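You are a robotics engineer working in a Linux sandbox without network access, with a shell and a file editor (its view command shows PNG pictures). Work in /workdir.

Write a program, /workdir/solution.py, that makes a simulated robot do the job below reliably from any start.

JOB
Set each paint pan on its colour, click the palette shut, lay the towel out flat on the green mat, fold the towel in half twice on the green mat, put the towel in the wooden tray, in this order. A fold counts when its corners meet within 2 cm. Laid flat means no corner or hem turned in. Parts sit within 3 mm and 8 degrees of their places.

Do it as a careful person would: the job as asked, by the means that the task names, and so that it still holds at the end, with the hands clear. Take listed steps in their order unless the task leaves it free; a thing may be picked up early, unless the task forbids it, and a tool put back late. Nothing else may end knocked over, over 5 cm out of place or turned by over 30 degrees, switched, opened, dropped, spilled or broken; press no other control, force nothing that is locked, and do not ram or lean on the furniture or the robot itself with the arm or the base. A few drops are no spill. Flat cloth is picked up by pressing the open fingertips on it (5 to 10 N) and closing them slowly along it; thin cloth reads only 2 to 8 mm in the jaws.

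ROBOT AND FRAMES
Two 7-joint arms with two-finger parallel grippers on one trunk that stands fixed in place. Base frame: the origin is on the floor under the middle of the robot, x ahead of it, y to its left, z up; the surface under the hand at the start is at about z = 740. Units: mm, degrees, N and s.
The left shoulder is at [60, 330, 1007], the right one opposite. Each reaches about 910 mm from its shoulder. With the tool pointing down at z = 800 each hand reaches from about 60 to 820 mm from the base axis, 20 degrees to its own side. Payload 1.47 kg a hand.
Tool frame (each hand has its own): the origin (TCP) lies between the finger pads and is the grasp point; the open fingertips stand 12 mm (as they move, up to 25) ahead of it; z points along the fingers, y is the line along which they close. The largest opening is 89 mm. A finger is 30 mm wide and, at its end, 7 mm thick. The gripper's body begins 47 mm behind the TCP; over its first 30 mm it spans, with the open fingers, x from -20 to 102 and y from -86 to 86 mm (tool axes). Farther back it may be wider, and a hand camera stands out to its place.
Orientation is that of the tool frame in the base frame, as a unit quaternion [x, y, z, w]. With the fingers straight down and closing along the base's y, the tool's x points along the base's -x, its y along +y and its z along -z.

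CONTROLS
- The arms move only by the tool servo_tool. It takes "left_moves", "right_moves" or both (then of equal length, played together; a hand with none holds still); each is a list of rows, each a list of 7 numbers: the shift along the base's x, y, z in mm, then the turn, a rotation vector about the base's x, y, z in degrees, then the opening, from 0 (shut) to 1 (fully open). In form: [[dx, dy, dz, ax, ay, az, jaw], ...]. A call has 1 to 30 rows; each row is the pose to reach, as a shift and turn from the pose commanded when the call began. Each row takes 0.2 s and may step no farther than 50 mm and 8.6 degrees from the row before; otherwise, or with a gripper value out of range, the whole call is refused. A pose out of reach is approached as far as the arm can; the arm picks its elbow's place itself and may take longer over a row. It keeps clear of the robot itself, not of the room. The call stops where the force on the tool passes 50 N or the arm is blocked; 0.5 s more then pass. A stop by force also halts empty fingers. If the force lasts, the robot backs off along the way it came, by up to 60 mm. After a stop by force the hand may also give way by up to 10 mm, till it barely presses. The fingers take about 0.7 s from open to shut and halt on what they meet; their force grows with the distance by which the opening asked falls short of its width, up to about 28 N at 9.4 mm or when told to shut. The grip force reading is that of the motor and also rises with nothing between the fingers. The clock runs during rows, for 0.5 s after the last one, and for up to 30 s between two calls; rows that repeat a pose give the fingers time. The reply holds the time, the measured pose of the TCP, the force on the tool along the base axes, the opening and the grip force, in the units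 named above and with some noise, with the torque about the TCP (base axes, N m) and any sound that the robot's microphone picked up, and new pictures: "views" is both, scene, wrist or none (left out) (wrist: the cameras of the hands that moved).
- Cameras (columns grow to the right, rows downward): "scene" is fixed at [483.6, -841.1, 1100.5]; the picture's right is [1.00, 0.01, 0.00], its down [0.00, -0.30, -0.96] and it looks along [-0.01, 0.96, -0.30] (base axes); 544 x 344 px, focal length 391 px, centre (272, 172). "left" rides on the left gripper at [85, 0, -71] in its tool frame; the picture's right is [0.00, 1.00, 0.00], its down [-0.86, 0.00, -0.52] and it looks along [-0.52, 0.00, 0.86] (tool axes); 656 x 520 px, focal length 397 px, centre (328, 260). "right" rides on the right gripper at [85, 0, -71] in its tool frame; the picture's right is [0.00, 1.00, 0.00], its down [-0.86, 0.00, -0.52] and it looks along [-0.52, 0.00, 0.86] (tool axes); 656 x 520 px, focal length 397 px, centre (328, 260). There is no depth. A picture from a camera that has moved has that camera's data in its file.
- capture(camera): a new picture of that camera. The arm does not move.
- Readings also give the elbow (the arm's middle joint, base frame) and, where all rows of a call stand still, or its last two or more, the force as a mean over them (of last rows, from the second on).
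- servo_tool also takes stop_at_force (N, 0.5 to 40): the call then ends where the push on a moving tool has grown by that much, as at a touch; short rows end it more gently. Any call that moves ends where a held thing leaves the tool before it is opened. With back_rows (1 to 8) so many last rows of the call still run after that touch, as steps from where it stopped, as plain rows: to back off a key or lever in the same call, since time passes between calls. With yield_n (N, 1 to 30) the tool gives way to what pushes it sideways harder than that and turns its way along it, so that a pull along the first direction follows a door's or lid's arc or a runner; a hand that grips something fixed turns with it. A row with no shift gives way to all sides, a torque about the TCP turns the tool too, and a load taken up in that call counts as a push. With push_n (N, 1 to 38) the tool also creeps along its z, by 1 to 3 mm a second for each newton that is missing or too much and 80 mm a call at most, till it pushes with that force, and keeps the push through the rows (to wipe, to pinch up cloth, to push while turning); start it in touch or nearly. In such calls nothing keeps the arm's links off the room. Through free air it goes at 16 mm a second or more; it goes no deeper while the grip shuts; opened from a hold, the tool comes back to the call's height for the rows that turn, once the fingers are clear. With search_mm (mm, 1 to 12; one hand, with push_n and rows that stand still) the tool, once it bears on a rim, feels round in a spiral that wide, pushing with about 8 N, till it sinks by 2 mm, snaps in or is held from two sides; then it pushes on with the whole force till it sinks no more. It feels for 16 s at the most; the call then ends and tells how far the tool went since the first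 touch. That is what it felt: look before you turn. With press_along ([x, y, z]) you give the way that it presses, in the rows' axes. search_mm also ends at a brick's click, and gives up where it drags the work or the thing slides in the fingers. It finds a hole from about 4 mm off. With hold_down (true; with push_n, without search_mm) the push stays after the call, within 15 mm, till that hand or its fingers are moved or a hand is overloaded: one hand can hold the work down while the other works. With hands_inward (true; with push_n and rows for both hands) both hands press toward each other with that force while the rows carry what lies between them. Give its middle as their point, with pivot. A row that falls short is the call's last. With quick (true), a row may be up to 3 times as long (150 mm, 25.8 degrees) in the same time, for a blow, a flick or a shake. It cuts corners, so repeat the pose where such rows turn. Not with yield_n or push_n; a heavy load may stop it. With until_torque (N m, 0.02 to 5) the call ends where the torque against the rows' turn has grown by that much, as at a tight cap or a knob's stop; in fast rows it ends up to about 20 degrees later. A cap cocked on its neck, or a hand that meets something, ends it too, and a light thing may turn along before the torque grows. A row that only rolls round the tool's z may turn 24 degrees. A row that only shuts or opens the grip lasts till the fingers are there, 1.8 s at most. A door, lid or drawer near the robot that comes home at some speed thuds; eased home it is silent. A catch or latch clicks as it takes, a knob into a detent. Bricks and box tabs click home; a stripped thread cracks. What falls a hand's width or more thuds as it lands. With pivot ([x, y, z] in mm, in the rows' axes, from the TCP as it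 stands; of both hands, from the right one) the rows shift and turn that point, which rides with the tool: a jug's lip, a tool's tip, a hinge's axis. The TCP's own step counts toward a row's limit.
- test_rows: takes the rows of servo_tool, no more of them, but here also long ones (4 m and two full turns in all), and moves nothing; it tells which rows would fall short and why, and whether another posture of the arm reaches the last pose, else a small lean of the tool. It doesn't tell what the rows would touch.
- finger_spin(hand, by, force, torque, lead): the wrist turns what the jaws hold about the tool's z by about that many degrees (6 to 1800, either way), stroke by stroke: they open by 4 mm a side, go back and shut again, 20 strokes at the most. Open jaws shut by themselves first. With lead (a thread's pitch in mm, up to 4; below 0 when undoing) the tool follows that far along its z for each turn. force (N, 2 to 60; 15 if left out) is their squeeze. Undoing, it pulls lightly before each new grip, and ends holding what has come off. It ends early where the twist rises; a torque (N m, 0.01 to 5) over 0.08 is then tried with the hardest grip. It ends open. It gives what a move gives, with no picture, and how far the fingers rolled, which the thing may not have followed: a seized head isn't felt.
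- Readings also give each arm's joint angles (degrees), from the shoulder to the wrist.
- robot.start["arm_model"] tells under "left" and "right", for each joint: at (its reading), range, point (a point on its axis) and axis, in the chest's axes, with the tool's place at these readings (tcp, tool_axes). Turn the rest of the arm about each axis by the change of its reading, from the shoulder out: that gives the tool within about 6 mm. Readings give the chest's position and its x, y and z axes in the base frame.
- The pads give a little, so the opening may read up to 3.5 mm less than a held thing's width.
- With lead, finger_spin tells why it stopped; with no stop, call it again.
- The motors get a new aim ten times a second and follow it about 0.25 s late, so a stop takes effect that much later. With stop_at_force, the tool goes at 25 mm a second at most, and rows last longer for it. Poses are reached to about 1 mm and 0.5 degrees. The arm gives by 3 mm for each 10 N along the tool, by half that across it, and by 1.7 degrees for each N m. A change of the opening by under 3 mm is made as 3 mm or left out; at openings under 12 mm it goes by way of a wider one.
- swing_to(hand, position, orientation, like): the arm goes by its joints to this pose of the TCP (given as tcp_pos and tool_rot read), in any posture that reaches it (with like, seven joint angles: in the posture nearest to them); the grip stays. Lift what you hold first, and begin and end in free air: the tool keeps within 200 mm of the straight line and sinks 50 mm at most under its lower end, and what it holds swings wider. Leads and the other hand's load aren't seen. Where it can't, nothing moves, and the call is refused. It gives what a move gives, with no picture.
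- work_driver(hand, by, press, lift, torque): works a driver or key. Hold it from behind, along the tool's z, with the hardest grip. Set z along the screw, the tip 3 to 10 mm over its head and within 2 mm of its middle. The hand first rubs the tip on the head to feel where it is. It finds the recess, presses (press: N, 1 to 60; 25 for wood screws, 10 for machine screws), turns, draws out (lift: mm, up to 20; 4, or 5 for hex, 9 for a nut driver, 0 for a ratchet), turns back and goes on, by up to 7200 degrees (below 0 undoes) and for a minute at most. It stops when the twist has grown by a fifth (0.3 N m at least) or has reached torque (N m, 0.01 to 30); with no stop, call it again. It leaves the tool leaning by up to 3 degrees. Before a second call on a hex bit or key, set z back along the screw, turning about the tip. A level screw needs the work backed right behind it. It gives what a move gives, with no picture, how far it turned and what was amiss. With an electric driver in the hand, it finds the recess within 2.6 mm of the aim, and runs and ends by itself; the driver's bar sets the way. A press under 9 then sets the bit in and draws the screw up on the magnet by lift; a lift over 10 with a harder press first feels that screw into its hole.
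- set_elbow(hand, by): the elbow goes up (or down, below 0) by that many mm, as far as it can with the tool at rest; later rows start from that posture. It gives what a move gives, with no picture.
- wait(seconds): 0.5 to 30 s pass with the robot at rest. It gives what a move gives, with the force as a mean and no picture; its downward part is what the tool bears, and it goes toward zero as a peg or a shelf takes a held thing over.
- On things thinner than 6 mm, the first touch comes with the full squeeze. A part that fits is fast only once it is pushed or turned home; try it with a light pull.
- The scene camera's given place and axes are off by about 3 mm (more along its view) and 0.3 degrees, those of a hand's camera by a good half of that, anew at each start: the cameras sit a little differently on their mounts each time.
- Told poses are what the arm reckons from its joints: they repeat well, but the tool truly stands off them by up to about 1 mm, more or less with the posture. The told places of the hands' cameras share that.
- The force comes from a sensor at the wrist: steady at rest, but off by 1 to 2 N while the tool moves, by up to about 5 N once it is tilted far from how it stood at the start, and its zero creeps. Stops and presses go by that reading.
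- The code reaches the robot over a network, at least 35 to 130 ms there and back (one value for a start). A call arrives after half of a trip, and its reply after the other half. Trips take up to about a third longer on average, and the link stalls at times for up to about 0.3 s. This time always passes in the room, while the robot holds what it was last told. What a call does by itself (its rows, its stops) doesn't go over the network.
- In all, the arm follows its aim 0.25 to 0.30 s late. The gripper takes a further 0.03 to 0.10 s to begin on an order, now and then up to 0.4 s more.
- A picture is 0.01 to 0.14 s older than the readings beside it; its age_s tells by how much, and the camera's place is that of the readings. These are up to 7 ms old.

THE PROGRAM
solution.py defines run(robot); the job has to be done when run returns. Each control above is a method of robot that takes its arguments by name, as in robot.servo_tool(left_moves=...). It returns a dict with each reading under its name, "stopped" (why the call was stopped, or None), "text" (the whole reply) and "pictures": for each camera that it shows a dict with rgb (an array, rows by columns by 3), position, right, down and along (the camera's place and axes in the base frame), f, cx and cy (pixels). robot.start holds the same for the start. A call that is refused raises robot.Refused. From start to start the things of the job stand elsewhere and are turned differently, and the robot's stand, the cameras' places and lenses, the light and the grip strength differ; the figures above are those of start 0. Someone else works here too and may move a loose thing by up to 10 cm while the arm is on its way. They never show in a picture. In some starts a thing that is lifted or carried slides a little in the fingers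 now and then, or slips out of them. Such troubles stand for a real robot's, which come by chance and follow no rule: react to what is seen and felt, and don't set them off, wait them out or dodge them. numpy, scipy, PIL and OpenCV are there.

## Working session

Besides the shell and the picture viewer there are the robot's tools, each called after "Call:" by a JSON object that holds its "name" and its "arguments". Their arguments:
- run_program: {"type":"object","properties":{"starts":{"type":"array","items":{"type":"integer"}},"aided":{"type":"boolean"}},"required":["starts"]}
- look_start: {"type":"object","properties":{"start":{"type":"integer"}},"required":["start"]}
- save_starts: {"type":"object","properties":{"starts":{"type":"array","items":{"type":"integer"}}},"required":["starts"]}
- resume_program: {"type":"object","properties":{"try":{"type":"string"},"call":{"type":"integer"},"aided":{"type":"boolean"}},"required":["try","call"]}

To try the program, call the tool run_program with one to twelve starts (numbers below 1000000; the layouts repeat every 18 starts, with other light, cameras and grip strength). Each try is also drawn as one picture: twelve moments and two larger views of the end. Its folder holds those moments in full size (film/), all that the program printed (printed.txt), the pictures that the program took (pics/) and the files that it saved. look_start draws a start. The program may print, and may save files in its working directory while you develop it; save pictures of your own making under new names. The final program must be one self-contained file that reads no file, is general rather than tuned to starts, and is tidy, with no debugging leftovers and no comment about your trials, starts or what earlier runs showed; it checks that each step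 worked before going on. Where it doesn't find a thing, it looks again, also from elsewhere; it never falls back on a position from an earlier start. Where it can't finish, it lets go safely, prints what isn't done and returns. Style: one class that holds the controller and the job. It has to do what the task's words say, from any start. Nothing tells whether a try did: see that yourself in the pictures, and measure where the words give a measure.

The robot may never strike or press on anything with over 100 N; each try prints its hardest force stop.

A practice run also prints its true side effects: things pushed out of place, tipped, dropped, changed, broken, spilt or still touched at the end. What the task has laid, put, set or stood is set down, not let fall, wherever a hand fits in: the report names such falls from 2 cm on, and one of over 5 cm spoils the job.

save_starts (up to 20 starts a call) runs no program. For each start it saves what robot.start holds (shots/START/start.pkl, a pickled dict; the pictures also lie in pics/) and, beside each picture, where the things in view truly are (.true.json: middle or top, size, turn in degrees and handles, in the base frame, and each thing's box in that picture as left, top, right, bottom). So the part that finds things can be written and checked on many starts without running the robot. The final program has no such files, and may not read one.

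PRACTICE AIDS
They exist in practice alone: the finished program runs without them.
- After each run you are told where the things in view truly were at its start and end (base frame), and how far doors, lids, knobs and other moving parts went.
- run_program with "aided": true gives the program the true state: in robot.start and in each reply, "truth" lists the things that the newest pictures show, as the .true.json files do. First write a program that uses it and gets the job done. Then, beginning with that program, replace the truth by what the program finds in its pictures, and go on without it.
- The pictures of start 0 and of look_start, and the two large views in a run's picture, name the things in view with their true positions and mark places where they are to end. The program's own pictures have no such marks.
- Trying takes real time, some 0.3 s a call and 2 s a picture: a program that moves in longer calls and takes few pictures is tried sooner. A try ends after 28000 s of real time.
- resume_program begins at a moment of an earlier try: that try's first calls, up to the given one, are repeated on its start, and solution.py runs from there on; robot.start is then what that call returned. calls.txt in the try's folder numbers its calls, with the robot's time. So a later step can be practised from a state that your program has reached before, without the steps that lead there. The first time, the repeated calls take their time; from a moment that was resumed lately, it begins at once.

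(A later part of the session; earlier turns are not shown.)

```bash
cd /workdir; cat p3_towel.py; cat tmp/head_fold.py
```

```text
    # ------------------------------------------------------------------ the mat and the towel on it

    @staticmethod
    def green(rgb):
        """Where a plan view shows the mat, grid lines included."""
        tint = chroma(cv2.blur(rgb, (3, 3)))
        sure = (tint[..., 0] > 0.25) & (tint[..., 0] < 0.65) & (tint[..., 1] > 0.0) & (tint[..., 1] < 0.3)
        u, v = np.median(tint[sure], axis=0) if sure.sum() > 300 else (0.42, 0.12)
        mat = (tint[..., 0] > 0.55 * u) & (tint[..., 1] > v - 0.17)
        return ~opened(~mat, 2)

    def find_mat(self):
        for eye in ((450, 280, 1270), (450, 180, 1270), (450, 400, 1270)):
            self.move({'left': self.viewpoint('left', eye, vec(eye[0] + 30, eye[1], self.table), above=0)},
                      views='wrist')
            rgb, seen, xy = plan_view(self.picture('left'), (100, -400), (950, 900), self.table + 2, 2.0)
            mat = largest(opened(self.green(rgb) & seen, 8))
            if mat.sum() < 100:
                continue
            box = cv2.minAreaRect(xy[mat].astype(np.float32))
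            if min(box[1]) > 560 and max(box[1]) < 650:
                self.mat = cv2.boxPoints(box).astype(float)
                self.mat_low, self.mat_high = self.mat.min(0), self.mat.max(0)
                self.cloth_z = self.table + 2.0
                return
        raise Unfinished('the green mat was not found')

    def on_mat(self, xy, margin):
        inside = np.ones(xy.shape[:-1], bool)
        middle = self.mat.mean(0)
        for a, b in zip(self.mat, np.roll(self.mat, 1, 0)):
            inside &= (xy - a) @ unit(middle - (a + b) / 2) > margin
        return inside

    def cloth_view(self, hand, low=None, high=None, lift=2.0):
        """Cloth seen on the mat from a hand: its mask, the mask of bare mat, and each cell's place."""
        low, high = (self.mat_low, self.mat_high) if low is None else (low, high)
        rgb, seen, xy = plan_view(self.picture(hand), low, high, self.cloth_z + lift)
        seen &= self.on_mat(xy, 5)
        green = self.green(rgb)
        cloth = largest(closed(opened(seen & ~green, 3), 2))
        cloth = ndimage.binary_fill_holes(cloth)
        self.show(rgb, cloth, seen)
        return cloth, seen & ~cloth, xy

    @staticmethod
    def corner_at(cloth, xy, point):
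        """The way into the cloth at a point of its outline, and the angle that the outline makes there."""
        near = cloth & (np.linalg.norm(xy - point, axis=-1) < 45)
        return unit(xy[near].mean(0) - point), 360.0 * near.sum() / (np.pi * 45 ** 2)

    def points_of(self, cloth, bare, xy):
        """The pointed places of the cloth's outline that have bare mat round them, sharpest first."""
        known = (cloth | bare).astype(np.float32)
        window = disc(40).astype(np.float32)
        angle = 360 * cv2.filter2D(cloth.astype(np.float32), -1, window, borderType=cv2.BORDER_CONSTANT) / window.sum()
        clear = cv2.erode(known, disc(6), borderValue=0) > 0
        rim = cloth & grown(bare, 1) & clear & (angle < 135)
        found = []
        for k in np.argsort(angle[rim]):
            point = xy[rim][k]
            if all(dist(point, other[0]) > 60 for other in found):
                found.append((point, *self.corner_at(cloth, xy, point)))
        return found

    @staticmethod
    def outline(cloth, xy):
        """The four-sided figure that fits the cloth's edge, and how far the edge strays from it."""
        if cloth.sum() < 5000:
            return None, np.inf
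        contour = max(cv2.findContours(cloth.astype(np.uint8), cv2.RETR_EXTERNAL, cv2.CHAIN_APPROX_NONE)[0], key=len)
        edge = xy[contour[:, 0, 1], contour[:, 0, 0]]
        quad = cv2.boxPoints(cv2.minAreaRect(edge.astype(np.float32))).astype(float)
        for band in (25, 10, 5):
            lines = []
            for a, b in zip(quad, np.roll(quad, -1, 0)):
                along = unit(b - a)
                run, off = (edge - a) @ along, (edge - a) @ (along[1], -along[0])
                near = edge[(abs(off) < band) & (run > 15) & (run < dist(a, b) - 15)]
                if len(near) < 40:
                    return quad, np.inf
                lines.append(cv2.fitLine(near.astype(np.float32), cv2.DIST_L1, 0, 0.01, 0.01).ravel())
            quad = np.array([p[2:] + p[:2] * np.linalg.solve(np.stack([p[:2], -q[:2]], 1), q[2:] - p[2:])[0]
                             for p, q in zip(np.roll(lines, 1, 0), lines)], float)
        stray = max(abs(cv2.pointPolygonTest(quad.astype(np.float32), tuple(map(float, p)), True)) for p in edge[::3])
        stray = max(stray, *(np.linalg.norm(edge - corner, axis=1).min() for corner in quad))
        middle = quad.mean(0)
        return np.array(sorted(quad, key=lambda p: heading(p - middle))), stray

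    def survey(self, middle):
        self.move({'left': self.viewpoint('left', vec(middle[0] - 60, middle[1], self.cloth_z + 470),
                                          vec(*middle, self.cloth_z)),
                   'right': self.pose('right', (420, self.mat_low[1] - 230), 980, -45)}, views='wrist')
        return self.cloth_view('left')

    # ------------------------------------------------------------------ handling cloth

    def flush(self, hand, point, z, yaw, jaw):
        """The pose that has both fingertips on the level z."""
        pose = self.pose(hand, point, z, yaw, jaw, give=way(yaw))
        pose[2] += 15 * abs(axes(pose)[2, 0])
        return pose

    def pinch(self, grips, span=46.0, z=None, press=8.0):
        """Press the open fingertips on the cloth on both sides of a point and close them slowly along it."""
        level = {hand: self.cloth_z if z is None else z for hand in grips}

        def pose(hand, jaw, height=0.0, rub=0.0):
            point, yaw = grips[hand]
            return self.flush(hand, point + rub * way(yaw), level[hand] + height, yaw, jaw)

        self.move({hand: [pose(hand, span, 50), pose(hand, span, 14), pose(hand, span, 5)] + [pose(hand, span)] * 3
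                   for hand in grips}, step=[48] + [30] * 5)
        for hand in grips:
            level[hand] -= np.clip(0.3 * (press - self.force(hand)[2]), -6, 6)
        jaws = (*np.linspace(span, 13, int(span / 9)), 0, 0, 0)
        self.move({hand: [pose(hand, jaw, rub=0.6 * (-1) ** k) for k, jaw in enumerate(jaws)] for hand in grips})

    def slide(self, strokes, press=4.0):
        """Press the shut fingertips on the cloth and draw it along, from the first point of a stroke to the second."""
        level = {hand: self.cloth_z for hand in strokes}
        yaws = {hand: self.easy_yaw(hand, a, heading(b - a) + 90) for hand, (a, b) in strokes.items()}
        if len(strokes) == 2:
            yaws = {hand: SIDE[hand] * 90 + wrap(yaw - 90, 180) for hand, yaw in yaws.items()}
        leans = {hand: max((self.pose(hand, p, self.cloth_z, yaws[hand], 0)[4:6] for p in stroke), key=np.linalg.norm)
                 for hand, stroke in strokes.items()}

        def pose(hand, end, height=0.0):
            pose = self.pose(hand, strokes[hand][end], level[hand] + height, yaws[hand], 0, leans[hand])
            pose[2] += abs(axes(pose)[2, :2]) @ (15, 7)
            return pose

        self.move({hand: [pose(hand, 0, 60), pose(hand, 0, 14), pose(hand, 0, 5)] + [pose(hand, 0)] * 3
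                   for hand in strokes}, step=[48] + [30] * 5)
        for hand in strokes:
            level[hand] -= np.clip(0.3 * (press - self.force(hand)[2]), -6, 4)
        self.move({hand: [pose(hand, 0), pose(hand, 1), pose(hand, 1), pose(hand, 1, 45)] for hand in strokes},
                  step=[16, 16, 16, 30])

    def carry(self, ways, **options):
        """Move with cloth in the shut jaws, and make sure that it is still there."""
        self.move(ways, **options)
        if any(self.cmd[hand][6] == 0 and self.opening(hand) < 0.7 for hand in ways):
            raise Mishap('the towel slipped out')

    def let_go(self, hands, jaw=44.0):
        self.move({hand: [self.shifted(hand, dz=1.5, jaw=jaw), self.shifted(hand, dz=3, jaw=jaw),
                          self.shifted(hand, dz=70, jaw=jaw)] for hand in hands}, step=36)

    def take_corner(self, hand, point, inward):
        """Look at a corner from close by and pinch a pleat across it, well clear of its tip."""
        yaw = self.easy_yaw(hand, point, heading(inward) + 90)
        self.move({hand: self.flush(hand, point + 30 * inward, self.cloth_z + 90, yaw, 46)}, views='wrist')
        found = [p for p in self.points_of(*self.cloth_view(hand, point - 130, point + 130)) if dist(p[0], point) < 60]
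        print('corner', hand, point.round(), inward.round(2), found)
        if not found:
            raise Mishap('the corner is not where it was seen')
        point, inward, _ = min(found, key=lambda p: dist(p[0], point))
        yaw += wrap(heading(inward) + 90 - yaw, 180)
        self.pinch({hand: (point + 44 * inward, yaw)})
        self.facing[hand] = wrap(yaw - heading(inward))
        self.carry({hand: self.shifted(hand, dz=40)})

    def trail(self, hand):
        """Hang the towel from one hand and draw its lowest tip out on the mat; returns the tip and the way in."""
        free, side = OTHER[hand], SIDE[hand]
        start = vec(self.mat_low[0] + 240, max(self.mat_low[1], -80) + (30 if hand == 'left' else 250))
        top = 510.0
        if self.cmd[free][6] == 0:
            self.carry({hand: self.pose(hand, start, self.cloth_z + 400),
                        free: self.pose(free, start - (0, side * 190), self.cloth_z + 270)})
            self.move({free: self.shifted(free, jaw=FULL)})
        watch = self.viewpoint(free, vec(start[0] - 30, start[1] - side * 310, self.cloth_z + 400),
                               vec(start[0], start[1] + side * 90, self.cloth_z), above=0)
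        self.carry({hand: [self.pose(hand, start, self.cloth_z + top)] * 4, free: watch}, views='wrist')
        cloth, bare, xy = self.cloth_view(free)
        eye = self.picture(free)['position']
        length = 300.0
        if cloth.sum() > 300:
            seen_at = xy[cloth][np.argmax(-side * xy[cloth][:, 1])]
            share = (start[1] - eye[1]) / (seen_at[1] - eye[1])
            length = float(np.clip(top - (eye[2] - self.cloth_z) * (1 - share), 200, 480))
        print('length', length)
        for _ in range(3):
            path = [(0, 25), (70, -20), (230, -160), (280, -170)]
            self.carry({hand: [self.pose(hand, start + (0, side * s), self.cloth_z + max(length + h, 50))
                               for s, h in path]}, step=40)
            cloth, bare, xy = self.cloth_view(free)
            if cloth.sum() > 300:
                tip = xy[cloth][np.argmax(-side * xy[cloth][:, 1])]
                print('tip', tip, self.tips(hand), self.corner_at(cloth, xy, tip))
                if side * (self.tips(hand)[1] - tip[1]) > 170:
                    return tip, self.corner_at(cloth, xy, tip)[0]
            self.carry({hand: self.pose(hand, start, self.cloth_z + length + 25)})
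            length -= 70
        raise Mishap('no corner of the towel came to lie on the mat')

    def abreast(self, right, span, height, inward):
        """Poses of both hands side by side, each turned so that the cloth leaves it the given way."""
        poses = {}
        for hand in HANDS:
            point = right + (0, span * (hand == 'left'))
            out = heading(point - SHOULDER[hand][:2])
            yaw = out + wrap(inward * -SIDE[hand] + self.facing[hand] - out)
            poses[hand] = self.pose(hand, point, self.cloth_z + height, yaw)
        return poses

    def stretch(self, right, span, height, inward):
        """Raise both hands and part them until the cloth between them is taut; returns their distance."""
        while span < 450:
            self.carry({hand: [pose] * 3 for hand, pose in self.abreast(right, span, height, inward).items()})
            pull = (self.force('right') - self.force('left'))[1] / 2
            print('stretch', span, pull)
            if pull > 0.6:
                return span - min(3 * pull, 8)
            span += 10 if pull > 0.3 else 16
        return span

    def lay(self, right, span, drop, inward):
        """Lay the sheet that hangs between the hands down so that it trails from them the given way."""
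        back = np.sign(way(inward)[0] + 1e-3 * (inward < 90) - 1e-3 * (inward >= 90))
        path = [(drop + 85, drop + 30), (drop - 35, drop - 45), (70, 55), (15, 25), (0, 5)]
        poses = [self.abreast(right + (back * s, 0), span, h, inward) for s, h in path]
        self.carry({hand: [pose[hand] for pose in poses] for hand in HANDS}, step=36)

    # ------------------------------------------------------------------ spreading the towel

    def spread(self, hand):
        """From any hold on the towel: find two opposite corners, then a long hem, and lay the towel down by it."""
        y = max(self.mat_low[1] + 75, 20)
        for turn in range(5):
            self.take_corner(OTHER[hand], *self.trail(hand))
            hand = OTHER[hand]
            if turn:
                span = self.stretch(vec(290, y), 300, 275, 90)
                if span > 335:
                    break
        else:
            raise Mishap('no two opposite corners were found')
        self.lay(vec(600, y), span, 235, 90)
        self.let_go(['left'])
        self.move({'left': self.viewpoint('left', vec(420, y + 260, self.cloth_z + 470), vec(480, y + 260, self.cloth_z))},
                  views='wrist')
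        points = [p for p in self.points_of(*self.cloth_view('left')) if p[0][0] < 480 and 270 < dist(p[0], (600, y)) < 420]
        print(points)
        if not points:
            raise Mishap('the corner at the end of the long hem is hidden')
        self.take_corner('left', *max(points, key=lambda p: dist(p[0], (600, y)))[:2])
        self.carry({'left': self.pose('left', (540, y + 270), 900), 'right': self.pose('right', (600, y), 900)})
        span = self.stretch(vec(650, y), 270, 310, 45)
        self.lay(vec(305, y), span, 260, 45)
        self.let_go(HANDS)
        return y
UP = vec(0, 0, 1)
def way3(a): return vec(*way(a), 0)
def aimed(tip, z, x, jaw, near):
    lean = unit(z[:2]) * np.degrees(np.arccos(np.clip(-z[2], -1, 1)))
    side = Rot.from_rotvec([lean[1], -lean[0], 0], degrees=True).inv().apply(x)
    return vec(*(tip - z * ahead(jaw)), near + wrap(heading(side) - near), *lean, jaw)
def cs(d): return np.cos(np.radians(d)), np.sin(np.radians(d))
def hem_frame(a, th, ph):
    u, n = way3(a), way3(a + 90)
    c, s = cs(th); w, m = c * u - s * UP, s * u + c * UP
    c, s = cs(ph)
    return w, c * n - s * m, s * n + c * m
def ends(O, a, th, ph, bS=0, bC=0, span=105, deep=4):
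    w, h, m = hem_frame(a, th, ph)
    c, s = cs(bS); R = aimed(O, c * h - s * m, w, 0, a)
    c, s = cs(bC); L = aimed(O + span * h + deep * w, c * w - s * m, -h, 0, a - 45)
    return {'right': R, 'left': L}

def fold1(j, q, A, ang=15):
    R, L = (q[0] + q[1]) / 2, (q[2] + q[3]) / 2
    u = unit(L - R)
    a0 = heading(u)
    R, L = R + 16 * u, L - 16 * u
    j.pinch({'right': (R, a0), 'left': (L, a0)})
    half = dist(R, L) / 2 + 1.5
    mid = (R + L) / 2
    def both(c, ang, h, lean=0):
        u = way(ang)
        return {k: j.pose(k, c + SIDE[k] * half * u, j.cloth_z + h, ang, lean=lean * way(ang + 90), give=way(ang + 90)) for k in HANDS}
    n = way(ang + 90)
    S = A + half * way(ang)
    def go(P, **kw):
        j.carry({h: [p[h] for p in P] for h in HANDS}, views='scene', **kw)
        gaps3(j)
    go([both(mid, a0, 60), both(mid, a0, 155), both(mid, a0, 155)] + [both(S + 165 * n, ang, 155, 25)] * 3, step=30)
    go([both(S + 130 * n, ang, 120, 25), both(S + 35 * n, ang, 30, 30), both(S, ang, 9, 30)], step=22)
    j.let_go(['left'], 22)


def handover(j, A, a, H=100, ph=45, th=20, at=78):
    u, n = way3(a), way3(a + 90)
    O = vec(*A, 742) + 22 * u + H * UP
    w, h, m = hem_frame(a, th, ph)
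    hem = O - 16 * w + at * h
    w2, h2, m2 = hem_frame(a, 32, ph)
    def C(depth, jaw, up=0):
        return aimed(hem + up * UP + (depth + ahead(jaw) - ahead(0)) * w2, w2, -h2, jaw, a - 90)
    S = aimed(O, h, w, 0, a)
    j.move({'left': [j.pose('left', A + 250 * way(a + 90) + 120 * way(a), 930, a - 45, 50), j.pose('left', A + 170 * way(a + 90), 880, a - 60, 50), C(-55, 50, 15)],
            'right': [S]})
    j.move({'left': [C(-45, 50)] * 3}, views='both'); gaps3(j)
    print('hem', hem.round(), [((c - O) @ np.array([w, h, m]).T).round() for c in j.T])
    snap(j, 'left', 'a', hem, 200)
    j.move({'left': [C(20, 50), C(20, 50), C(20, 25), C(20, 0), C(20, 0)]}, step=25, views='wrist')
    snap(j, 'left', 'c', hem, 200)
    inleft(j)
    o = j.shifted('right', jaw=16); b = vec(*-h, 0, 0, 0, 0)
    j.move({'right': [o, o + 35 * b, j.pose('right', A + (40, -110), 930, 0, 16)]}, step=[30, 30, 48], views='wrist')
    inleft(j)
    return j.tips('left')
def inleft(j):
    Fl = axes(j.cmd['left']); print('in left', [((c - j.tips('left')) @ Fl).round() for c in j.T])
def page(j, a, G, ph=45):
    u, n = way3(a), way3(a + 90)
    base = vec(*G[:2], 742)
    def C(s, z, th, ph=0, side=0):
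        w, h, m = hem_frame(a, th, ph)
        return aimed(base + s * u + side * n + z * UP, w, -h, 0, a - 90)
    def go(P, tag, **kw):
        j.carry({'left': P}, views='both', **kw); gaps3(j); inleft(j)
        print('B', [((c - base) @ np.array([u, n, UP]).T).round() for c in j.T])
        snap(j, 'left', tag, j.tips('left'), 200)
    side = 22
    go([C(0, 70, 38, 0, side), C(0, 130, 60, 0, side), C(15, 185, 80, 0, side), C(80, 178, 85, 0, side)], 'd', step=24)
    T = (j.T - base) @ np.array([u, n, UP]).T
    order = np.argsort(T[:, 2]); B = T[order[:2]].mean(0); top = T[order[2:]].mean(0)
    s1 = B[0] - 10; side = B[1] - 50
    print('aim', s1, side)
    go([C(s1 - 90, 135, 110, 0, side), C(s1 - 25, 70, 125, 0, side), C(s1, 15, 132, 0, side)], 'e', step=20)
    o = j.shifted('left', jaw=13); back = -vec(*unit(o[4:6]), 0, 0, 0, 0, 0); up = vec(0, 0, 1, 0, 0, 0, 0)
    j.move({'left': [o, o, o + 22 * back + 12 * up, j.pose('left', base[:2] + s1 * u[:2], 860, jaw=13)]}, step=[20, 20, 15, 40])

def packet(j, middle, a):
    cloth, bare, xy = j.survey(middle); gaps3(j)
    u, n = way(a), way(a + 90)
    p = xy[cloth]
    box = cv2.minAreaRect(p.astype(np.float32))
    a = a + wrap(box[2] - a, 90); u, n = way(a), way(a + 90)
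    s, t = p @ u, p @ n
    mid = (np.percentile(t, 2) + np.percentile(t, 98)) / 2
    s0 = s[abs(t - mid) < 15].min()
    print('packet', a, np.ptp(s), np.ptp(t), s0, mid)
    return s0 * u + mid * n, a
def transport(j, P, a, tray):
    u = way(a)
    yaw = j.easy_yaw('right', P, a + 90)
    inner = P + 27 * u
    def B(jaw, z, rub=0):
        tilt = np.degrees(np.arctan2(3, 48))
        return j.pose('right', inner - jaw / 2 * u + rub * way(a + 90), 742 + z + 3 - 3 * (jaw / 2 + 3.5) / 48, yaw, jaw, lean=-tilt * u * -1)
    j.move({'right': [B(44, 80), B(44, 25), B(44, 8)] + [B(44, 0)] * 3, 'left': j.pose('left', (450, 450), 1000, 0)}, step=[48] + [30] * 5, views='wrist')
    snap(j, 'right', 'p', j.tips('right'), 200)
    z = -np.clip(0.3 * (3 - j.force('right')[2]), -4, 2)
    j.move({'right': [B(jaw, z, 0.6 * (-1) ** k) for k, jaw in enumerate((44, 36, 28, 20, 13, 0, 0, 0))]}, views='wrist'); gaps3(j)
    snap(j, 'right', 'q', j.tips('right'), 200)
    L = 130.0
    T0, T1 = inner + L * u, vec(tray[0], tray[1] + 140)
    k = dist(T0, T1) / 2.6
    t = np.linspace(0, 1, 9)[:, None]
    c = [T0, T0 - k * u, T1 + (0, k), T1]
    tail = (1 - t) ** 3 * c[0] + 3 * (1 - t) ** 2 * t * c[1] + 3 * (1 - t) * t ** 2 * c[2] + t ** 3 * c[3]
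    tan = (1 - t) ** 2 * (c[1] - c[0]) + 2 * (1 - t) * t * (c[2] - c[1]) + t ** 2 * (c[3] - c[2])
    def G(xy, z, b, lean):
        return j.pose('right', xy, 742 + z, yaw + wrap(b - a), 0, lean=lean * way(b))
    Pp = [G(p + L * unit(d), min(60, 20 + 20 * i), heading(-d), min(40, 10 + 12 * i)) for i, (p, d) in enumerate(zip(tail, tan))]
    print(np.round(Pp).tolist())
    j.carry({'right': Pp}, step=36, views='both'); gaps3(j)
    end = vec(tray[0], tray[1] - 78)
    j.carry({'right': [G(end + (0, 50), 50, 90, 40), G(end, 22, 90, 35), G(end, 15, 90, 35)]}, step=24, views='both'); gaps3(j)
    o = j.shifted('right', jaw=16); b = vec(0, -1, 0, 0, 0, 0, 0); up = vec(0, 0, 1, 0, 0, 0, 0)
    j.move({'right': [o, o, o + 18 * b + 22 * up, o + 45 * b + 90 * up]}, step=[20, 20, 15, 40])
    j.move({'right': j.viewpoint('right', vec(tray[0] + 20, tray[1], 1080), vec(*tray, 745), above=0)}, views='wrist'); gaps3(j)
    snap(j, 'right', 'r', vec(*tray, 745), 180)
```

```bash
cd /workdir; ls runs/048_start0 runs/048_start0/pics | head -80; cat tmp/lib.py tmp/t2.py tmp/tr.py; cut -c1-220 runs/048_start0/printed.txt | sed -n 30,110p
```

```text
runs/048_start0:
calls.txt
film
film.png
pics
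printed.txt
solution.py

runs/048_start0/pics:
000_left.json
000_left.png
000_right.json
000_right.png
000_scene.json
000_scene.png
002_left.json
002_left.png
006_right.json
006_right.png
007_right.json
007_right.png
008_right.json
008_right.png
010_right.json
010_right.png
011_right.json
011_right.png
015_right.json
015_right.png
029_right.json
029_right.png
033_right.json
033_right.png
046_right.json
046_right.png
050_right.json
050_right.png
078_right.json
078_right.png
082_right.json
082_right.png
096_right.json
096_right.png
099_right.json
099_right.png
105_right.json
105_right.png
109_right.json
109_right.png
122_right.json
122_right.png
126_right.json
126_right.png
143_right.json
143_right.png
144_right.json
144_right.png
145_right.json
145_right.png
150_right.json
150_right.png
151_right.json
151_right.png
188_right.json
188_right.png
import json,cv2,sys,numpy as np
sys.path.insert(0,'/workdir')
from solution import *
def load(f,opening=88.8):
    d=json.load(open(f.replace('.png','.json')))
    pic={k:(np.array(v,float) if isinstance(v,list) else v) for k,v in d.items()}
    pic['rgb']=cv2.imread(f)[:,:,::-1].copy()
    pic['clear']=Job.finger_mask(pic,opening) if 'scene' not in f else np.ones(pic['rgb'].shape[:2],bool)
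    return pic
import sys; sys.path.insert(0,'tmp')
from lib import *
import time
j=Job.__new__(Job); j.table=740.; j.palette=None
for n in ('002','003','004','007'):
    pic=load(f'runs/002_start0/pics/{n}_right.png'); t=time.time()
    print(n,pic['position'])
    p=j.find_palette(pic); j.palette=p
    if n=='002':
        j.marks=[colour_at(pic,j.well(k),(8,16),743.5) for k in range(7)]
        j.white=colour_at(pic,vec(*placed(j.palette,(0,18.2)),j.palette[2]),(150,1),751); print(j.marks,j.white)
    t1=time.time(); P=j.find_pans(pic); t2=time.time()
    print(np.array([[j.unlike(p[1],k) for p in P] for k in range(7)]).round(1).T)
    j.find_lid(pic); print('time',t1-t,t2-t1,time.time()-t2)
import json,glob,numpy as np
def things(k):
    out=[]
    for f in sorted(glob.glob(f'/workdir/shots/{k}/pics/*.true.json')):
        t=json.load(open(f))
        for x in (t if isinstance(t,list) else t['things']):
            c=x.get('centre',x.get('top'))
            if not any(o['name']==x['name'] and o.get('centre',o.get('top'))==c for o in out): out.append(x)
    return out
 [0.  3.  3.  2.4 3.  3.  3. ]]
[7 servo t=18.9 +2.8 real 3] r 413.5 -231.6 1035.5 -0 31.1 -0.1 88.8 F[0.1,0.0,0.3] g0 q[43,-47,-18,45]
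pan [ 459.8 -228.5  121.8] 0.34 [227. 197.  69.] 173 14
pan [ 5.194e+02 -8.430e+01 -4.000e-01] 0.54 [120. 150. 226.] 202 14
pan [ 529.5 -194.2  102.2] 0.49 [ 90. 146. 104.] 190 14
pan [ 583.  -137.6   84.6] 0.49 [227. 151. 102.] 179 14
pan [613.6 -42.8 100.4] 0.44 [224. 166. 177.] 159 14
pan [ 638.4 -123.8   77.3] 0.4 [70. 70. 75.] 148 14
pan [ 677.2 -184.3   37.3] 0.51 [102.  73. 145.] 158 14
pan [ 459.8 -228.5  121.7] 0.35 [227. 197.  69.] 174 9
pan [613.5 -42.8 100.4] 0.44 [224. 166. 177.] 160 9
pan [690.7  64.3 180.3] 0.23 [62. 99. 90.] 80 9
pan [ 459.8 -228.5  121.9] 0.35 [227. 197.  69.] 172 6
pan [613.6 -42.8 101. ] 0.44 [224. 166. 177.] 161 6
pan [ 678.  -122.4  125.5] 0.33 [84. 82. 85.] 94 6
pan [690.6  64.3 180. ] 0.21 [62. 99. 90.] 80 6
pan [698.3 -94.1 165.4] 0.19 [159. 159. 159.] 120 6
pan [ 459.7 -228.4  122.9] 0.35 [227. 197.  70.] 174 4
pan [613.6 -42.8 100.9] 0.44 [224. 166. 177.] 162 4
pan [ 677.9 -122.4  124.8] 0.37 [84. 82. 85.] 94 4
pan [683.  -88.7 166.1] 0.21 [129. 133. 147.] 150 4
pan [690.6  64.3 180. ] 0.21 [62. 99. 90.] 80 4
[[3.  3.  2.4 3.  0.1 2.5 0.2 3. ]
 [3.  3.  0.  3.  3.  3.  3.  3. ]
 [3.  0.1 3.  3.  3.  2.3 3.  3. ]
 [3.  2.4 3.  3.  3.  0.  3.  3. ]
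 [2.3 3.  3.  0.1 3.  3.  3.  1.1]
 [1.2 3.  3.  1.2 3.  3.  3.  0.1]
 [0.  3.  3.  2.4 3.  3.  3.  1.3]]
[8 servo t=23.2 +4.3 real 5] r 639.2 -122.9 822.4 73 -0.1 0.2 40 F[0.1,0.0,0.1] g0 q[41,40,-28,-66]
near 0 [ 638.8 -126.7   76.1] 0.64 [40. 40. 45.]
[9 servo t=26.8 +3.6 real 9] r 638.7 -126 771.6 76.1 -0.1 0.2 40 F[-0.4,0.0,0.7] g0 q[39,44,-25,-70]
[10 servo t=28.0 +1.2 real 3] r 638.8 -125.9 771.8 76.1 -0.1 0.2 30.4 F[-0.3,0.1,0.6] g28 q[39,44,-25,-70]
[11 servo t=30.6 +2.6 real 6] r 464 -176.4 800.3 90.2 0.1 0.2 30.4 F[0.1,-0.3,0.0] g28 q[51,11,-30,-76]
held [ 463.2 -179.    91.5] 0.49 [37. 36. 40.] palette [ 464.  -110.3   90.2] 0.75 [-0.8 -0.3  0.   0.   0. ] [-2.8  0.9  1.4  0.   0. ]
[12 servo t=33.0 +2.4 real 3] r 465 -176.1 786.9 89 0.2 -0 30.4 F[0.0,0.0,0.2] g28 q[50,13,-29,-77]
[13 servo t=33.9 +0.9 real 1] r 465 -176.1 786.9 89 0.2 -0 30.4 F[-0.1,0.0,0.3] g28 q[50,13,-29,-77]
[14 servo t=35.2 +1.3 real 2] r 465.5 -177 781.7 89 0.2 -0 30.4 F[0.0,0.0,0.4] g28 q[50,14,-28,-77] stopped in row 4 (right hand): the force on the tool changed by as much as was asked; the commanded pose now lies on the
seat (0, 0) [-0.2  0.4  0.   0.2  0.  -0.   0. ] 5.7
[15 servo t=36.5 +1.3 real 2] r 464.9 -175.4 787.4 88.5 0.2 -0 30.4 F[0.0,-0.1,-0.1] g28 q[50,13,-29,-76]
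[16 servo t=37.4 +0.9 real 2] r 465.7 -174.5 787.6 88.7 -0.2 0 30.4 F[0.4,0.0,0.3] g28 q[50,13,-29,-76]
[17 servo t=38.8 +1.4 real 2] r 465.5 -175.4 782.8 88.7 -0.2 0 30.4 F[0.0,-0.1,0.4] g28 q[50,14,-28,-77] stopped in row 4 (right hand): the force on the tool changed by as much as was asked; the commanded pose now lies o
seat (1.2, 0) [-0.3 -0.1  0.  -0.3  0.  -0.   0. ] 6.8
[18 servo t=40.0 +1.2 real 1] r 465.1 -177.3 786.4 88.7 -0.2 0 30.4 F[-0.1,0.0,0.2] g28 q[50,13,-28,-77]
[19 servo t=40.9 +0.9 real 1] r 465.1 -177.1 786.4 89.2 -0.2 0 30.4 F[0.0,-0.1,0.2] g28 q[50,13,-28,-77]
[20 servo t=42.8 +1.9 real 3] r 465.5 -177.2 776.9 89.2 -0.2 0 30.4 F[0.2,0.0,0.5] g29 q[49,15,-27,-78] stopped in row 5 (right hand): the force on the tool changed by as much as was asked; the commanded pose now lies on
seat (-1.2, 0) [-0.1  0.4 -0.  -0.2 -0.   0.   0. ] 0.9
[21 servo t=44.2 +1.4 real 2] r 464.6 -177.8 822.1 89.2 -0.2 0 39.2 F[0.1,0.0,0.2] g0 q[51,7,-30,-73]
[22 servo t=45.5 +1.3 real 2] r 530.2 -193.6 821.3 102 0.1 -0.1 39.2 F[0.3,0.4,0.4] g0 q[42,17,-27,-94]
near 1 [ 530.7 -196.8  102.1] 0.64 [ 69. 127.  82.]
[23 servo t=48.2 +2.7 real 2] r 529.2 -192.5 771.2 101.9 0.2 -0.1 39.2 F[0.0,0.3,0.3] g0 q[41,24,-25,-97]
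[24 servo t=49.4 +1.2 real 2] r 529.2 -192.2 771.9 101.9 0.2 -0.1 30 F[0.0,0.1,0.2] g28 q[42,24,-25,-97]
[25 servo t=50.7 +1.3 real 2] r 463.4 -152.1 799.8 89.8 0.4 -0.1 30 F[0.1,-0.5,0.4] g28 q[52,12,-28,-73]
held [ 462.6 -159.    90.2] 0.3 [51. 88. 61.] palette [ 464.2 -110.9   90.1] 0.74 [-4.7 -0.5  0.2  0.   0. ] [-6.8  1.   0.4  0.   0. ]
[26 servo t=52.2 +1.5 real 2] r 464.6 -150.6 786.7 89.6 0.3 -0.2 30 F[0.0,-0.1,0.1] g28 q[51,14,-27,-74]
[27 servo t=53.1 +0.9 real 1] r 465.5 -150.5 786.7 89.6 0.3 -0.2 30 F[0.1,-0.1,0.1] g28 q[51,14,-27,-74]
[28 servo t=54.5 +1.4 real 2] r 465.5 -150.9 782.2 89.6 0.3 -0.2 30 F[0.0,-0.3,0.0] g28 q[51,15,-26,-74] stopped in row 4 (right hand): the force on the tool changed by as much as was asked; the commanded pose now lies o
seat (0, 0) [-0.7 -0.5 -0.  -0.1  0.  -0.   0. ] 6.2
[29 servo t=55.7 +1.2 real 2] r 465.8 -148.7 786.9 90.2 -0.2 0.4 30 F[-0.1,-0.1,-0.3] g28 q[51,14,-26,-75]
[30 servo t=56.6 +0.9 real 1] r 464.7 -148.8 786.9 89.6 -0.2 0.4 30 F[0.0,-0.2,-0.1] g28 q[51,14,-26,-75]
[31 servo t=57.9 +1.3 real 2] r 465 -147.9 783 89.7 -0.2 0.4 30 F[0.1,0.1,0.1] g28 q[50,15,-26,-75] stopped in row 4 (right hand): the force on the tool changed by as much as was asked; the commanded pose now lies on the
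seat (1.2, 0) [ 0.5  0.2  0.   0.4 -0.   0.   0. ] 7.0
[32 servo t=59.3 +1.4 real 2] r 464.8 -151.9 785.9 89.7 0.1 -0.2 30 F[-0.3,0.1,-0.2] g28 q[51,14,-26,-74]
[33 servo t=60.2 +0.9 real 1] r 465.3 -151.6 786.4 89.7 0.2 -0.2 30 F[-0.1,0.1,0.0] g28 q[51,14,-26,-74]
[34 servo t=62.0 +1.8 real 3] r 465.5 -151.2 776.9 89.7 0.2 -0.2 30 F[0.2,-0.2,0.8] g28 q[50,16,-25,-75] stopped in row 5 (right hand): the force on the tool changed by as much as was asked; the commanded pose now lies o
seat (-1.2, 0) [-0.5 -0.6 -0.  -0.1  0.  -0.   0. ] 0.9
[35 servo t=63.5 +1.5 real 2] r 465.4 -151.6 821.9 89.7 0.2 -0.1 38.8 F[-0.2,0.1,0.0] g0 q[51,9,-28,-70]
[36 servo t=66.7 +3.2 real 4] r 520.8 -84.4 822.1 -3.6 -0.2 0 38.8 F[0.0,-0.3,-0.1] g0 q[61,25,-36,17]
near 2 [519.5 -84.7  -2.2] 0.68 [ 69. 109. 197.]
[37 servo t=69.5 +2.8 real 2] r 524.4 -84.7 770.9 -2.3 -0.2 0 38.8 F[0.1,-0.2,0.1] g0 q[59,32,-32,12]
[38 servo t=70.8 +1.3 real 2] r 524.4 -84.6 772.5 -2.3 -0.2 0 30 F[-0.2,-0.3,0.5] g28 q[59,31,-33,12]
[39 servo t=74.0 +3.2 real 6] r 464.4 -128.4 800.3 90.2 0 -0.2 30 F[0.2,0.0,-0.1] g29 q[48,13,-21,-69]
held [ 462.8 -133.6   90.1] 0.47 [ 38.  62. 120.] palette [ 464.8 -109.8   90.1] 0.72 [-4.8 -0.3  0.1  0.   0. ] [-5.1  1.6 -0.   0.   0. ]
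[40 servo t=75.6 +1.6 real 3] r 466.9 -127.4 786.5 90.1 0 -0.2 30 F[0.0,-0.1,-0.1] g28 q[47,15,-21,-70]
[41 servo t=76.4 +0.8 real 1] r 466.7 -127.3 786.6 90.1 0 -0.2 30 F[0.0,-0.1,-0.1] g28 q[47,15,-21,-70]
[42 servo t=77.8 +1.4 real 2] r 466.9 -127 783.6 90.1 0 -0.2 30 F[0.0,-0.1,0.4] g28 q[47,16,-20,-71] stopped in row 3 (right hand): the force on the tool changed by as much as was asked; the commanded pose now lies on th
seat (0, 0) [ 0.5  0.2 -0.  -0.   0.  -0.   0. ] 7.6
[43 servo t=79.0 +1.2 real 1] r 465.7 -127.3 786.2 90.1 0 -0.2 30 F[-0.2,0.0,0.0] g28 q[47,15,-20,-70]
[44 servo t=79.8 +0.8 real 1] r 466.9 -126.1 786.3 90.1 0 -0.2 30 F[0.0,-0.1,-0.2] g28 q[47,16,-20,-70]
[45 servo t=81.2 +1.4 real 2] r 466.3 -125.9 783.2 90.1 0 -0.2 30 F[-0.2,-0.4,0.4] g28 q[47,16,-20,-70] stopped in row 4 (right hand): the force on the tool changed by as much as was asked; the commanded pose now lies on
seat (1.2, 0) [-0.7 -0.9 -0.  -0.   0.  -0.   0. ] 7.2
```

```bash
cd /workdir; grep -E "^(near|held|seat|lid|touch|well|   TRUE|palette)" runs/048_start0/printed.txt | cut -c1-200; cat > tmp/crop.py <<'E'
import sys,cv2,numpy as np
fs=sys.argv[6:]; x0,x1,y0,y1=map(int,sys.argv[1:5]); s=float(sys.argv[5])
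ims=[cv2.resize(cv2.imread(f)[y0:y1,x0:x1],None,fx=s,fy=s,interpolation=cv2.INTER_CUBIC) for f in fs]
while len(ims)%3: ims.append(ims[0]*0)
cv2.imwrite('/workdir/tmp/m.png',np.vstack([np.hstack(ims[i:i+3]) for i in range(0,len(ims),3)]))
E
cd runs/048_start0/pics; python3 /workdir/tmp/crop.py 240 416 90 330 2.2 015_right.png 033_right.png 050_right.png 082_right.png 109_right.png 126_right.png
```

```text
palette [ 463.6 -108.2   90.3] 0.68
palette [ 463.7 -108.2   90.2] 0.86
near 0 [ 638.8 -126.7   76.1] 0.64 [40. 40. 45.]
held [ 463.2 -179.    91.5] 0.49 [37. 36. 40.] palette [ 464.  -110.3   90.2] 0.75 [-0.8 -0.3  0.   0.   0. ] [-2.8  0.9  1.4  0.   0. ]
seat (0, 0) [-0.2  0.4  0.   0.2  0.  -0.   0. ] 5.7
seat (1.2, 0) [-0.3 -0.1  0.  -0.3  0.  -0.   0. ] 6.8
seat (-1.2, 0) [-0.1  0.4 -0.  -0.2 -0.   0.   0. ] 0.9
near 1 [ 530.7 -196.8  102.1] 0.64 [ 69. 127.  82.]
held [ 462.6 -159.    90.2] 0.3 [51. 88. 61.] palette [ 464.2 -110.9   90.1] 0.74 [-4.7 -0.5  0.2  0.   0. ] [-6.8  1.   0.4  0.   0. ]
seat (0, 0) [-0.7 -0.5 -0.  -0.1  0.  -0.   0. ] 6.2
seat (1.2, 0) [ 0.5  0.2  0.   0.4 -0.   0.   0. ] 7.0
seat (-1.2, 0) [-0.5 -0.6 -0.  -0.1  0.  -0.   0. ] 0.9
near 2 [519.5 -84.7  -2.2] 0.68 [ 69. 109. 197.]
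held [ 462.8 -133.6   90.1] 0.47 [ 38.  62. 120.] palette [ 464.8 -109.8   90.1] 0.72 [-4.8 -0.3  0.1  0.   0. ] [-5.1  1.6 -0.   0.   0. ]
seat (0, 0) [ 0.5  0.2 -0.  -0.   0.  -0.   0. ] 7.6
seat (1.2, 0) [-0.7 -0.9 -0.  -0.   0.  -0.   0. ] 7.2
seat (-1.2, 0) [-0.3 -0.5  0.   0.1 -0.   0.   0. ] 6.6
seat (0, 1.2) [ 0.9 -0.4  0.   0.1  0.  -0.   0. ] 7.4
seat (0, -1.2) [-0.1 -0.6 -0.   0.1  0.  -0.   0. ] 7.4
seat (2.4, 0) [-0.6 -0.6  0.   0.1  0.  -0.   0. ] 7.4
seat (-2.4, 0) [ 0.4 -0.4  0.  -0.5  0.   0.   0. ] 1.2
near 3 [ 676.4 -186.4   37.4] 0.64 [ 97.  67. 142.]
held [ 462.9 -109.8   89.8] 0.39 [ 70.  51. 106.] palette [ 465.5 -109.8   90.2] 0.75 [-3.9 -0.4 -0.4  0.   0. ] [-4.2  1.2 -0.9  0.   0. ]
seat (0, 0) [-0.9  0.2  0.   0.1  0.   0.   0. ] 6.6
seat (1.2, 0) [-0.4  0.1  0.  -0.1  0.   0.   0. ] 7.7
seat (-1.2, 0) [-0.1 -0.6 -0.   0.1 -0.  -0.   0. ] 1.6
near 4 [613.1 -45.3 100.2] 0.65 [178.  63.  60.]
held [463.1 -89.7  89.6] 0.43 [122.  46.  44.] palette [ 465.7 -110.    90.3] 0.69 [-4.3 -0.   0.3  0.   0. ] [-6.   1.4 -0.4  0.   0. ]
seat (0, 0) [ 0.4 -0.1 -0.  -0.1  0.   0.   0. ] 1.2
near 5 [ 583.8 -139.9   83.5] 0.66 [202. 118.  46.]
held [461.6 -65.4  90.8] 0.45 [135.  76.  36.] palette [ 465.8 -109.6   90.5] 0.62 [-3.9 -1.  -0.   0.   0. ] [-4.7  1.2  0.3  0.   0. ]
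seat (0, 0) [-0.8 -0.3  0.   0.1 -0.  -0.   0. ] 6.1
seat (1.2, 0) [-0.3  0.1  0.  -0.3 -0.   0.   0. ] 7.3
seat (-1.2, 0) [-0.3 -0.2  0.   0.1 -0.  -0.   0. ] 1.5
near 6 [ 461.  -230.4  123. ] 0.68 [213. 182.  57.]
held [463.7 -40.6  92.4] 0.34 [157. 137.  46.] palette [ 466.5 -109.7   90.5] 0.38 [-5.  -0.2  0.3  0.   0. ] [-6.   1.7  2.4  0.   0. ]
seat (0, 0) [ 0.2  0.7  0.  -0.2  0.   0.   0. ] 6.2
seat (1.2, 0) [-1.  -0.   0.  -0.2  0.   0.   0. ] 6.1
seat (-1.2, 0) [ 0.1 -0.   0.  -0.2 -0.   0.   0. ] 6.8
seat (0, 1.2) [-0.5 -0.1  0.   0.3 -0.   0.   0. ] 1.0
palette [ 465.2 -106.4   90.2] 0.55
well 0 [ 0.7  0.  -0.3] 0.68 [50. 50. 56.] 203.5 0.1
well 1 [ 0.1 -0.7 -0.1] 0.69 [ 84. 149.  98.] 218.0 0.0
well 2 [ 0.7 -1.1  0.4] 0.67 [ 69. 114. 208.] 237.0 0.1
well 3 [0.8 0.4 0.1] 0.66 [135.  95. 191.] 206.5 0.1
well 4 [0.7 0.6 0.4] 0.63 [210.  90.  92.] 214.0 0.0
well 5 [-0.2 -0.6  0.4] 0.62 [242. 160. 100.] 215.0 0.0
well 6 [-0.3  0.5 -2. ] 0.63 [245. 228. 123.] 229.0 0.1
   TRUE pocket palette [467.0, -108.0, 745.0] -90.0 0 [740.0, 751.0]
   TRUE paint pan [467.0, -132.0, 752.0] 90.0 0 [745.0, 760.0]
   TRUE paint pan [467.0, -39.0, 752.0] 88.0 0 [745.0, 760.0]
   TRUE paint pan [468.0, -177.0, 752.0] -90.0 0 [745.0, 760.0]
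   TRUE paint pan [467.0, -154.0, 752.0] -90.0 0 [745.0, 760.0]
   TRUE paint pan [467.0, -84.0, 752.0] 90.0 0 [745.0, 760.0]
   TRUE paint pan [467.0, -63.0, 752.0] -90.0 0 [745.0, 760.0]
   TRUE paint pan [468.0, -107.0, 752.0] -90.0 0 [745.0, 760.0]
   TRUE palette lid [585.0, -259.0, 750.0] -178.0 0 [740.0, 759.0]
lid [ 583.6 -256.8    2. ] [ 583.7 -257.8    2.2] 0.64
lid near [ 581.1 -258.     2.1] 0.7413863695075369
held [ 531.3 -104.3   90. ] 0.72 palette [ 465.1 -108.1   90.2] 0.34 [-15.1   0.2   0.    0.    0. ] [-13.1   0.8  -0.    0.    0. ]
held [ 399.4 -105.1   90.5] 0.73 palette [ 467.  -107.9   90.4] 0.36 [-15.1   0.2   0.    0.    0. ] [-13.    0.4   0.1   0.    0. ]
seat (0, 0) [ 0.5 -0.4 -0.   0.2  0.  -0.   0. ] 4.6
touch 2.732827978874525
touch 1.5328279788744794
touch 1.7328279788745249
touch 1.7328279788745249
touch 1.7328279788745249
touch 1.6328279788745022
   TRUE pocket palette [471.0, -105.0, 745.0] -90.0 0 [740.0, 751.0]
   TRUE paint pan [471.0, -127.0, 752.0] 90.0 0 [745.0, 760.0]
   TRUE paint pan [471.0, -36.0, 752.0] 91.0 0 [745.0, 760.0]
   TRUE paint pan [471.0, -174.0, 752.0] -90.0 0 [745.0, 760.0]
   TRUE paint pan [470.0, -151.0, 752.0] -89.0 0 [745.0, 760.0]
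   TRUE paint pan [471.0, -82.0, 752.0] 90.0 0 [745.0, 760.0]
   TRUE paint pan [471.0, -58.0, 752.0] -90.0 0 [745.0, 760.0]
   TRUE paint pan [471.0, -105.0, 752.0] -90.0 0 [745.0, 760.0]
   TRUE palette lid [471.0, -105.0, 755.0] -90.0 0 [745.0, 765.0]
```

View /workdir/tmp/m.png

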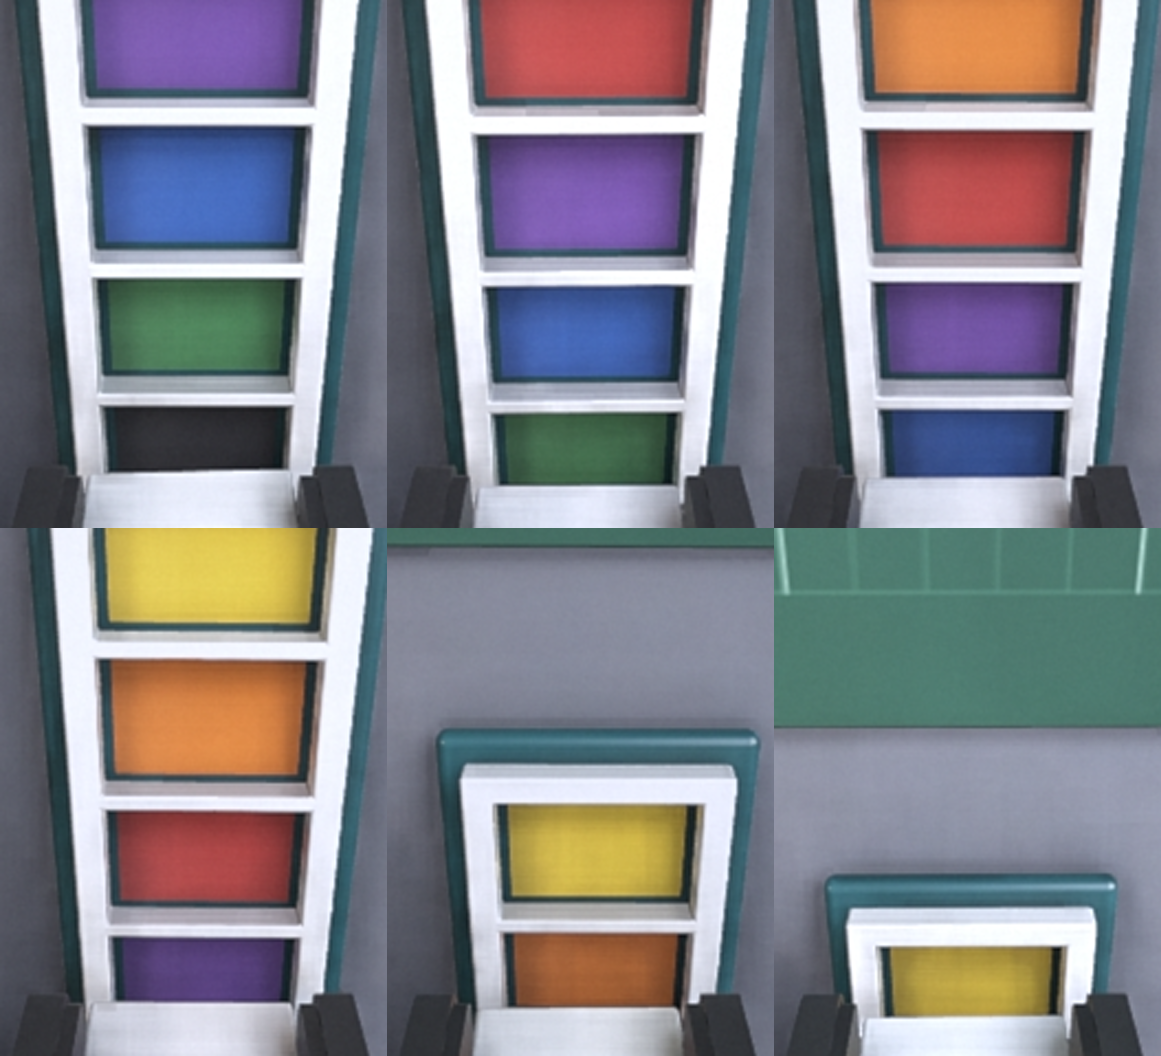

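```bash
cd /workdir/runs/048_start0/pics; python3 /workdir/tmp/crop.py 255 401 280 400 2.8 015_right.png 033_right.png 050_right.png 082_right.png 109_right.png 126_right.png
```

```text
(no output)
```

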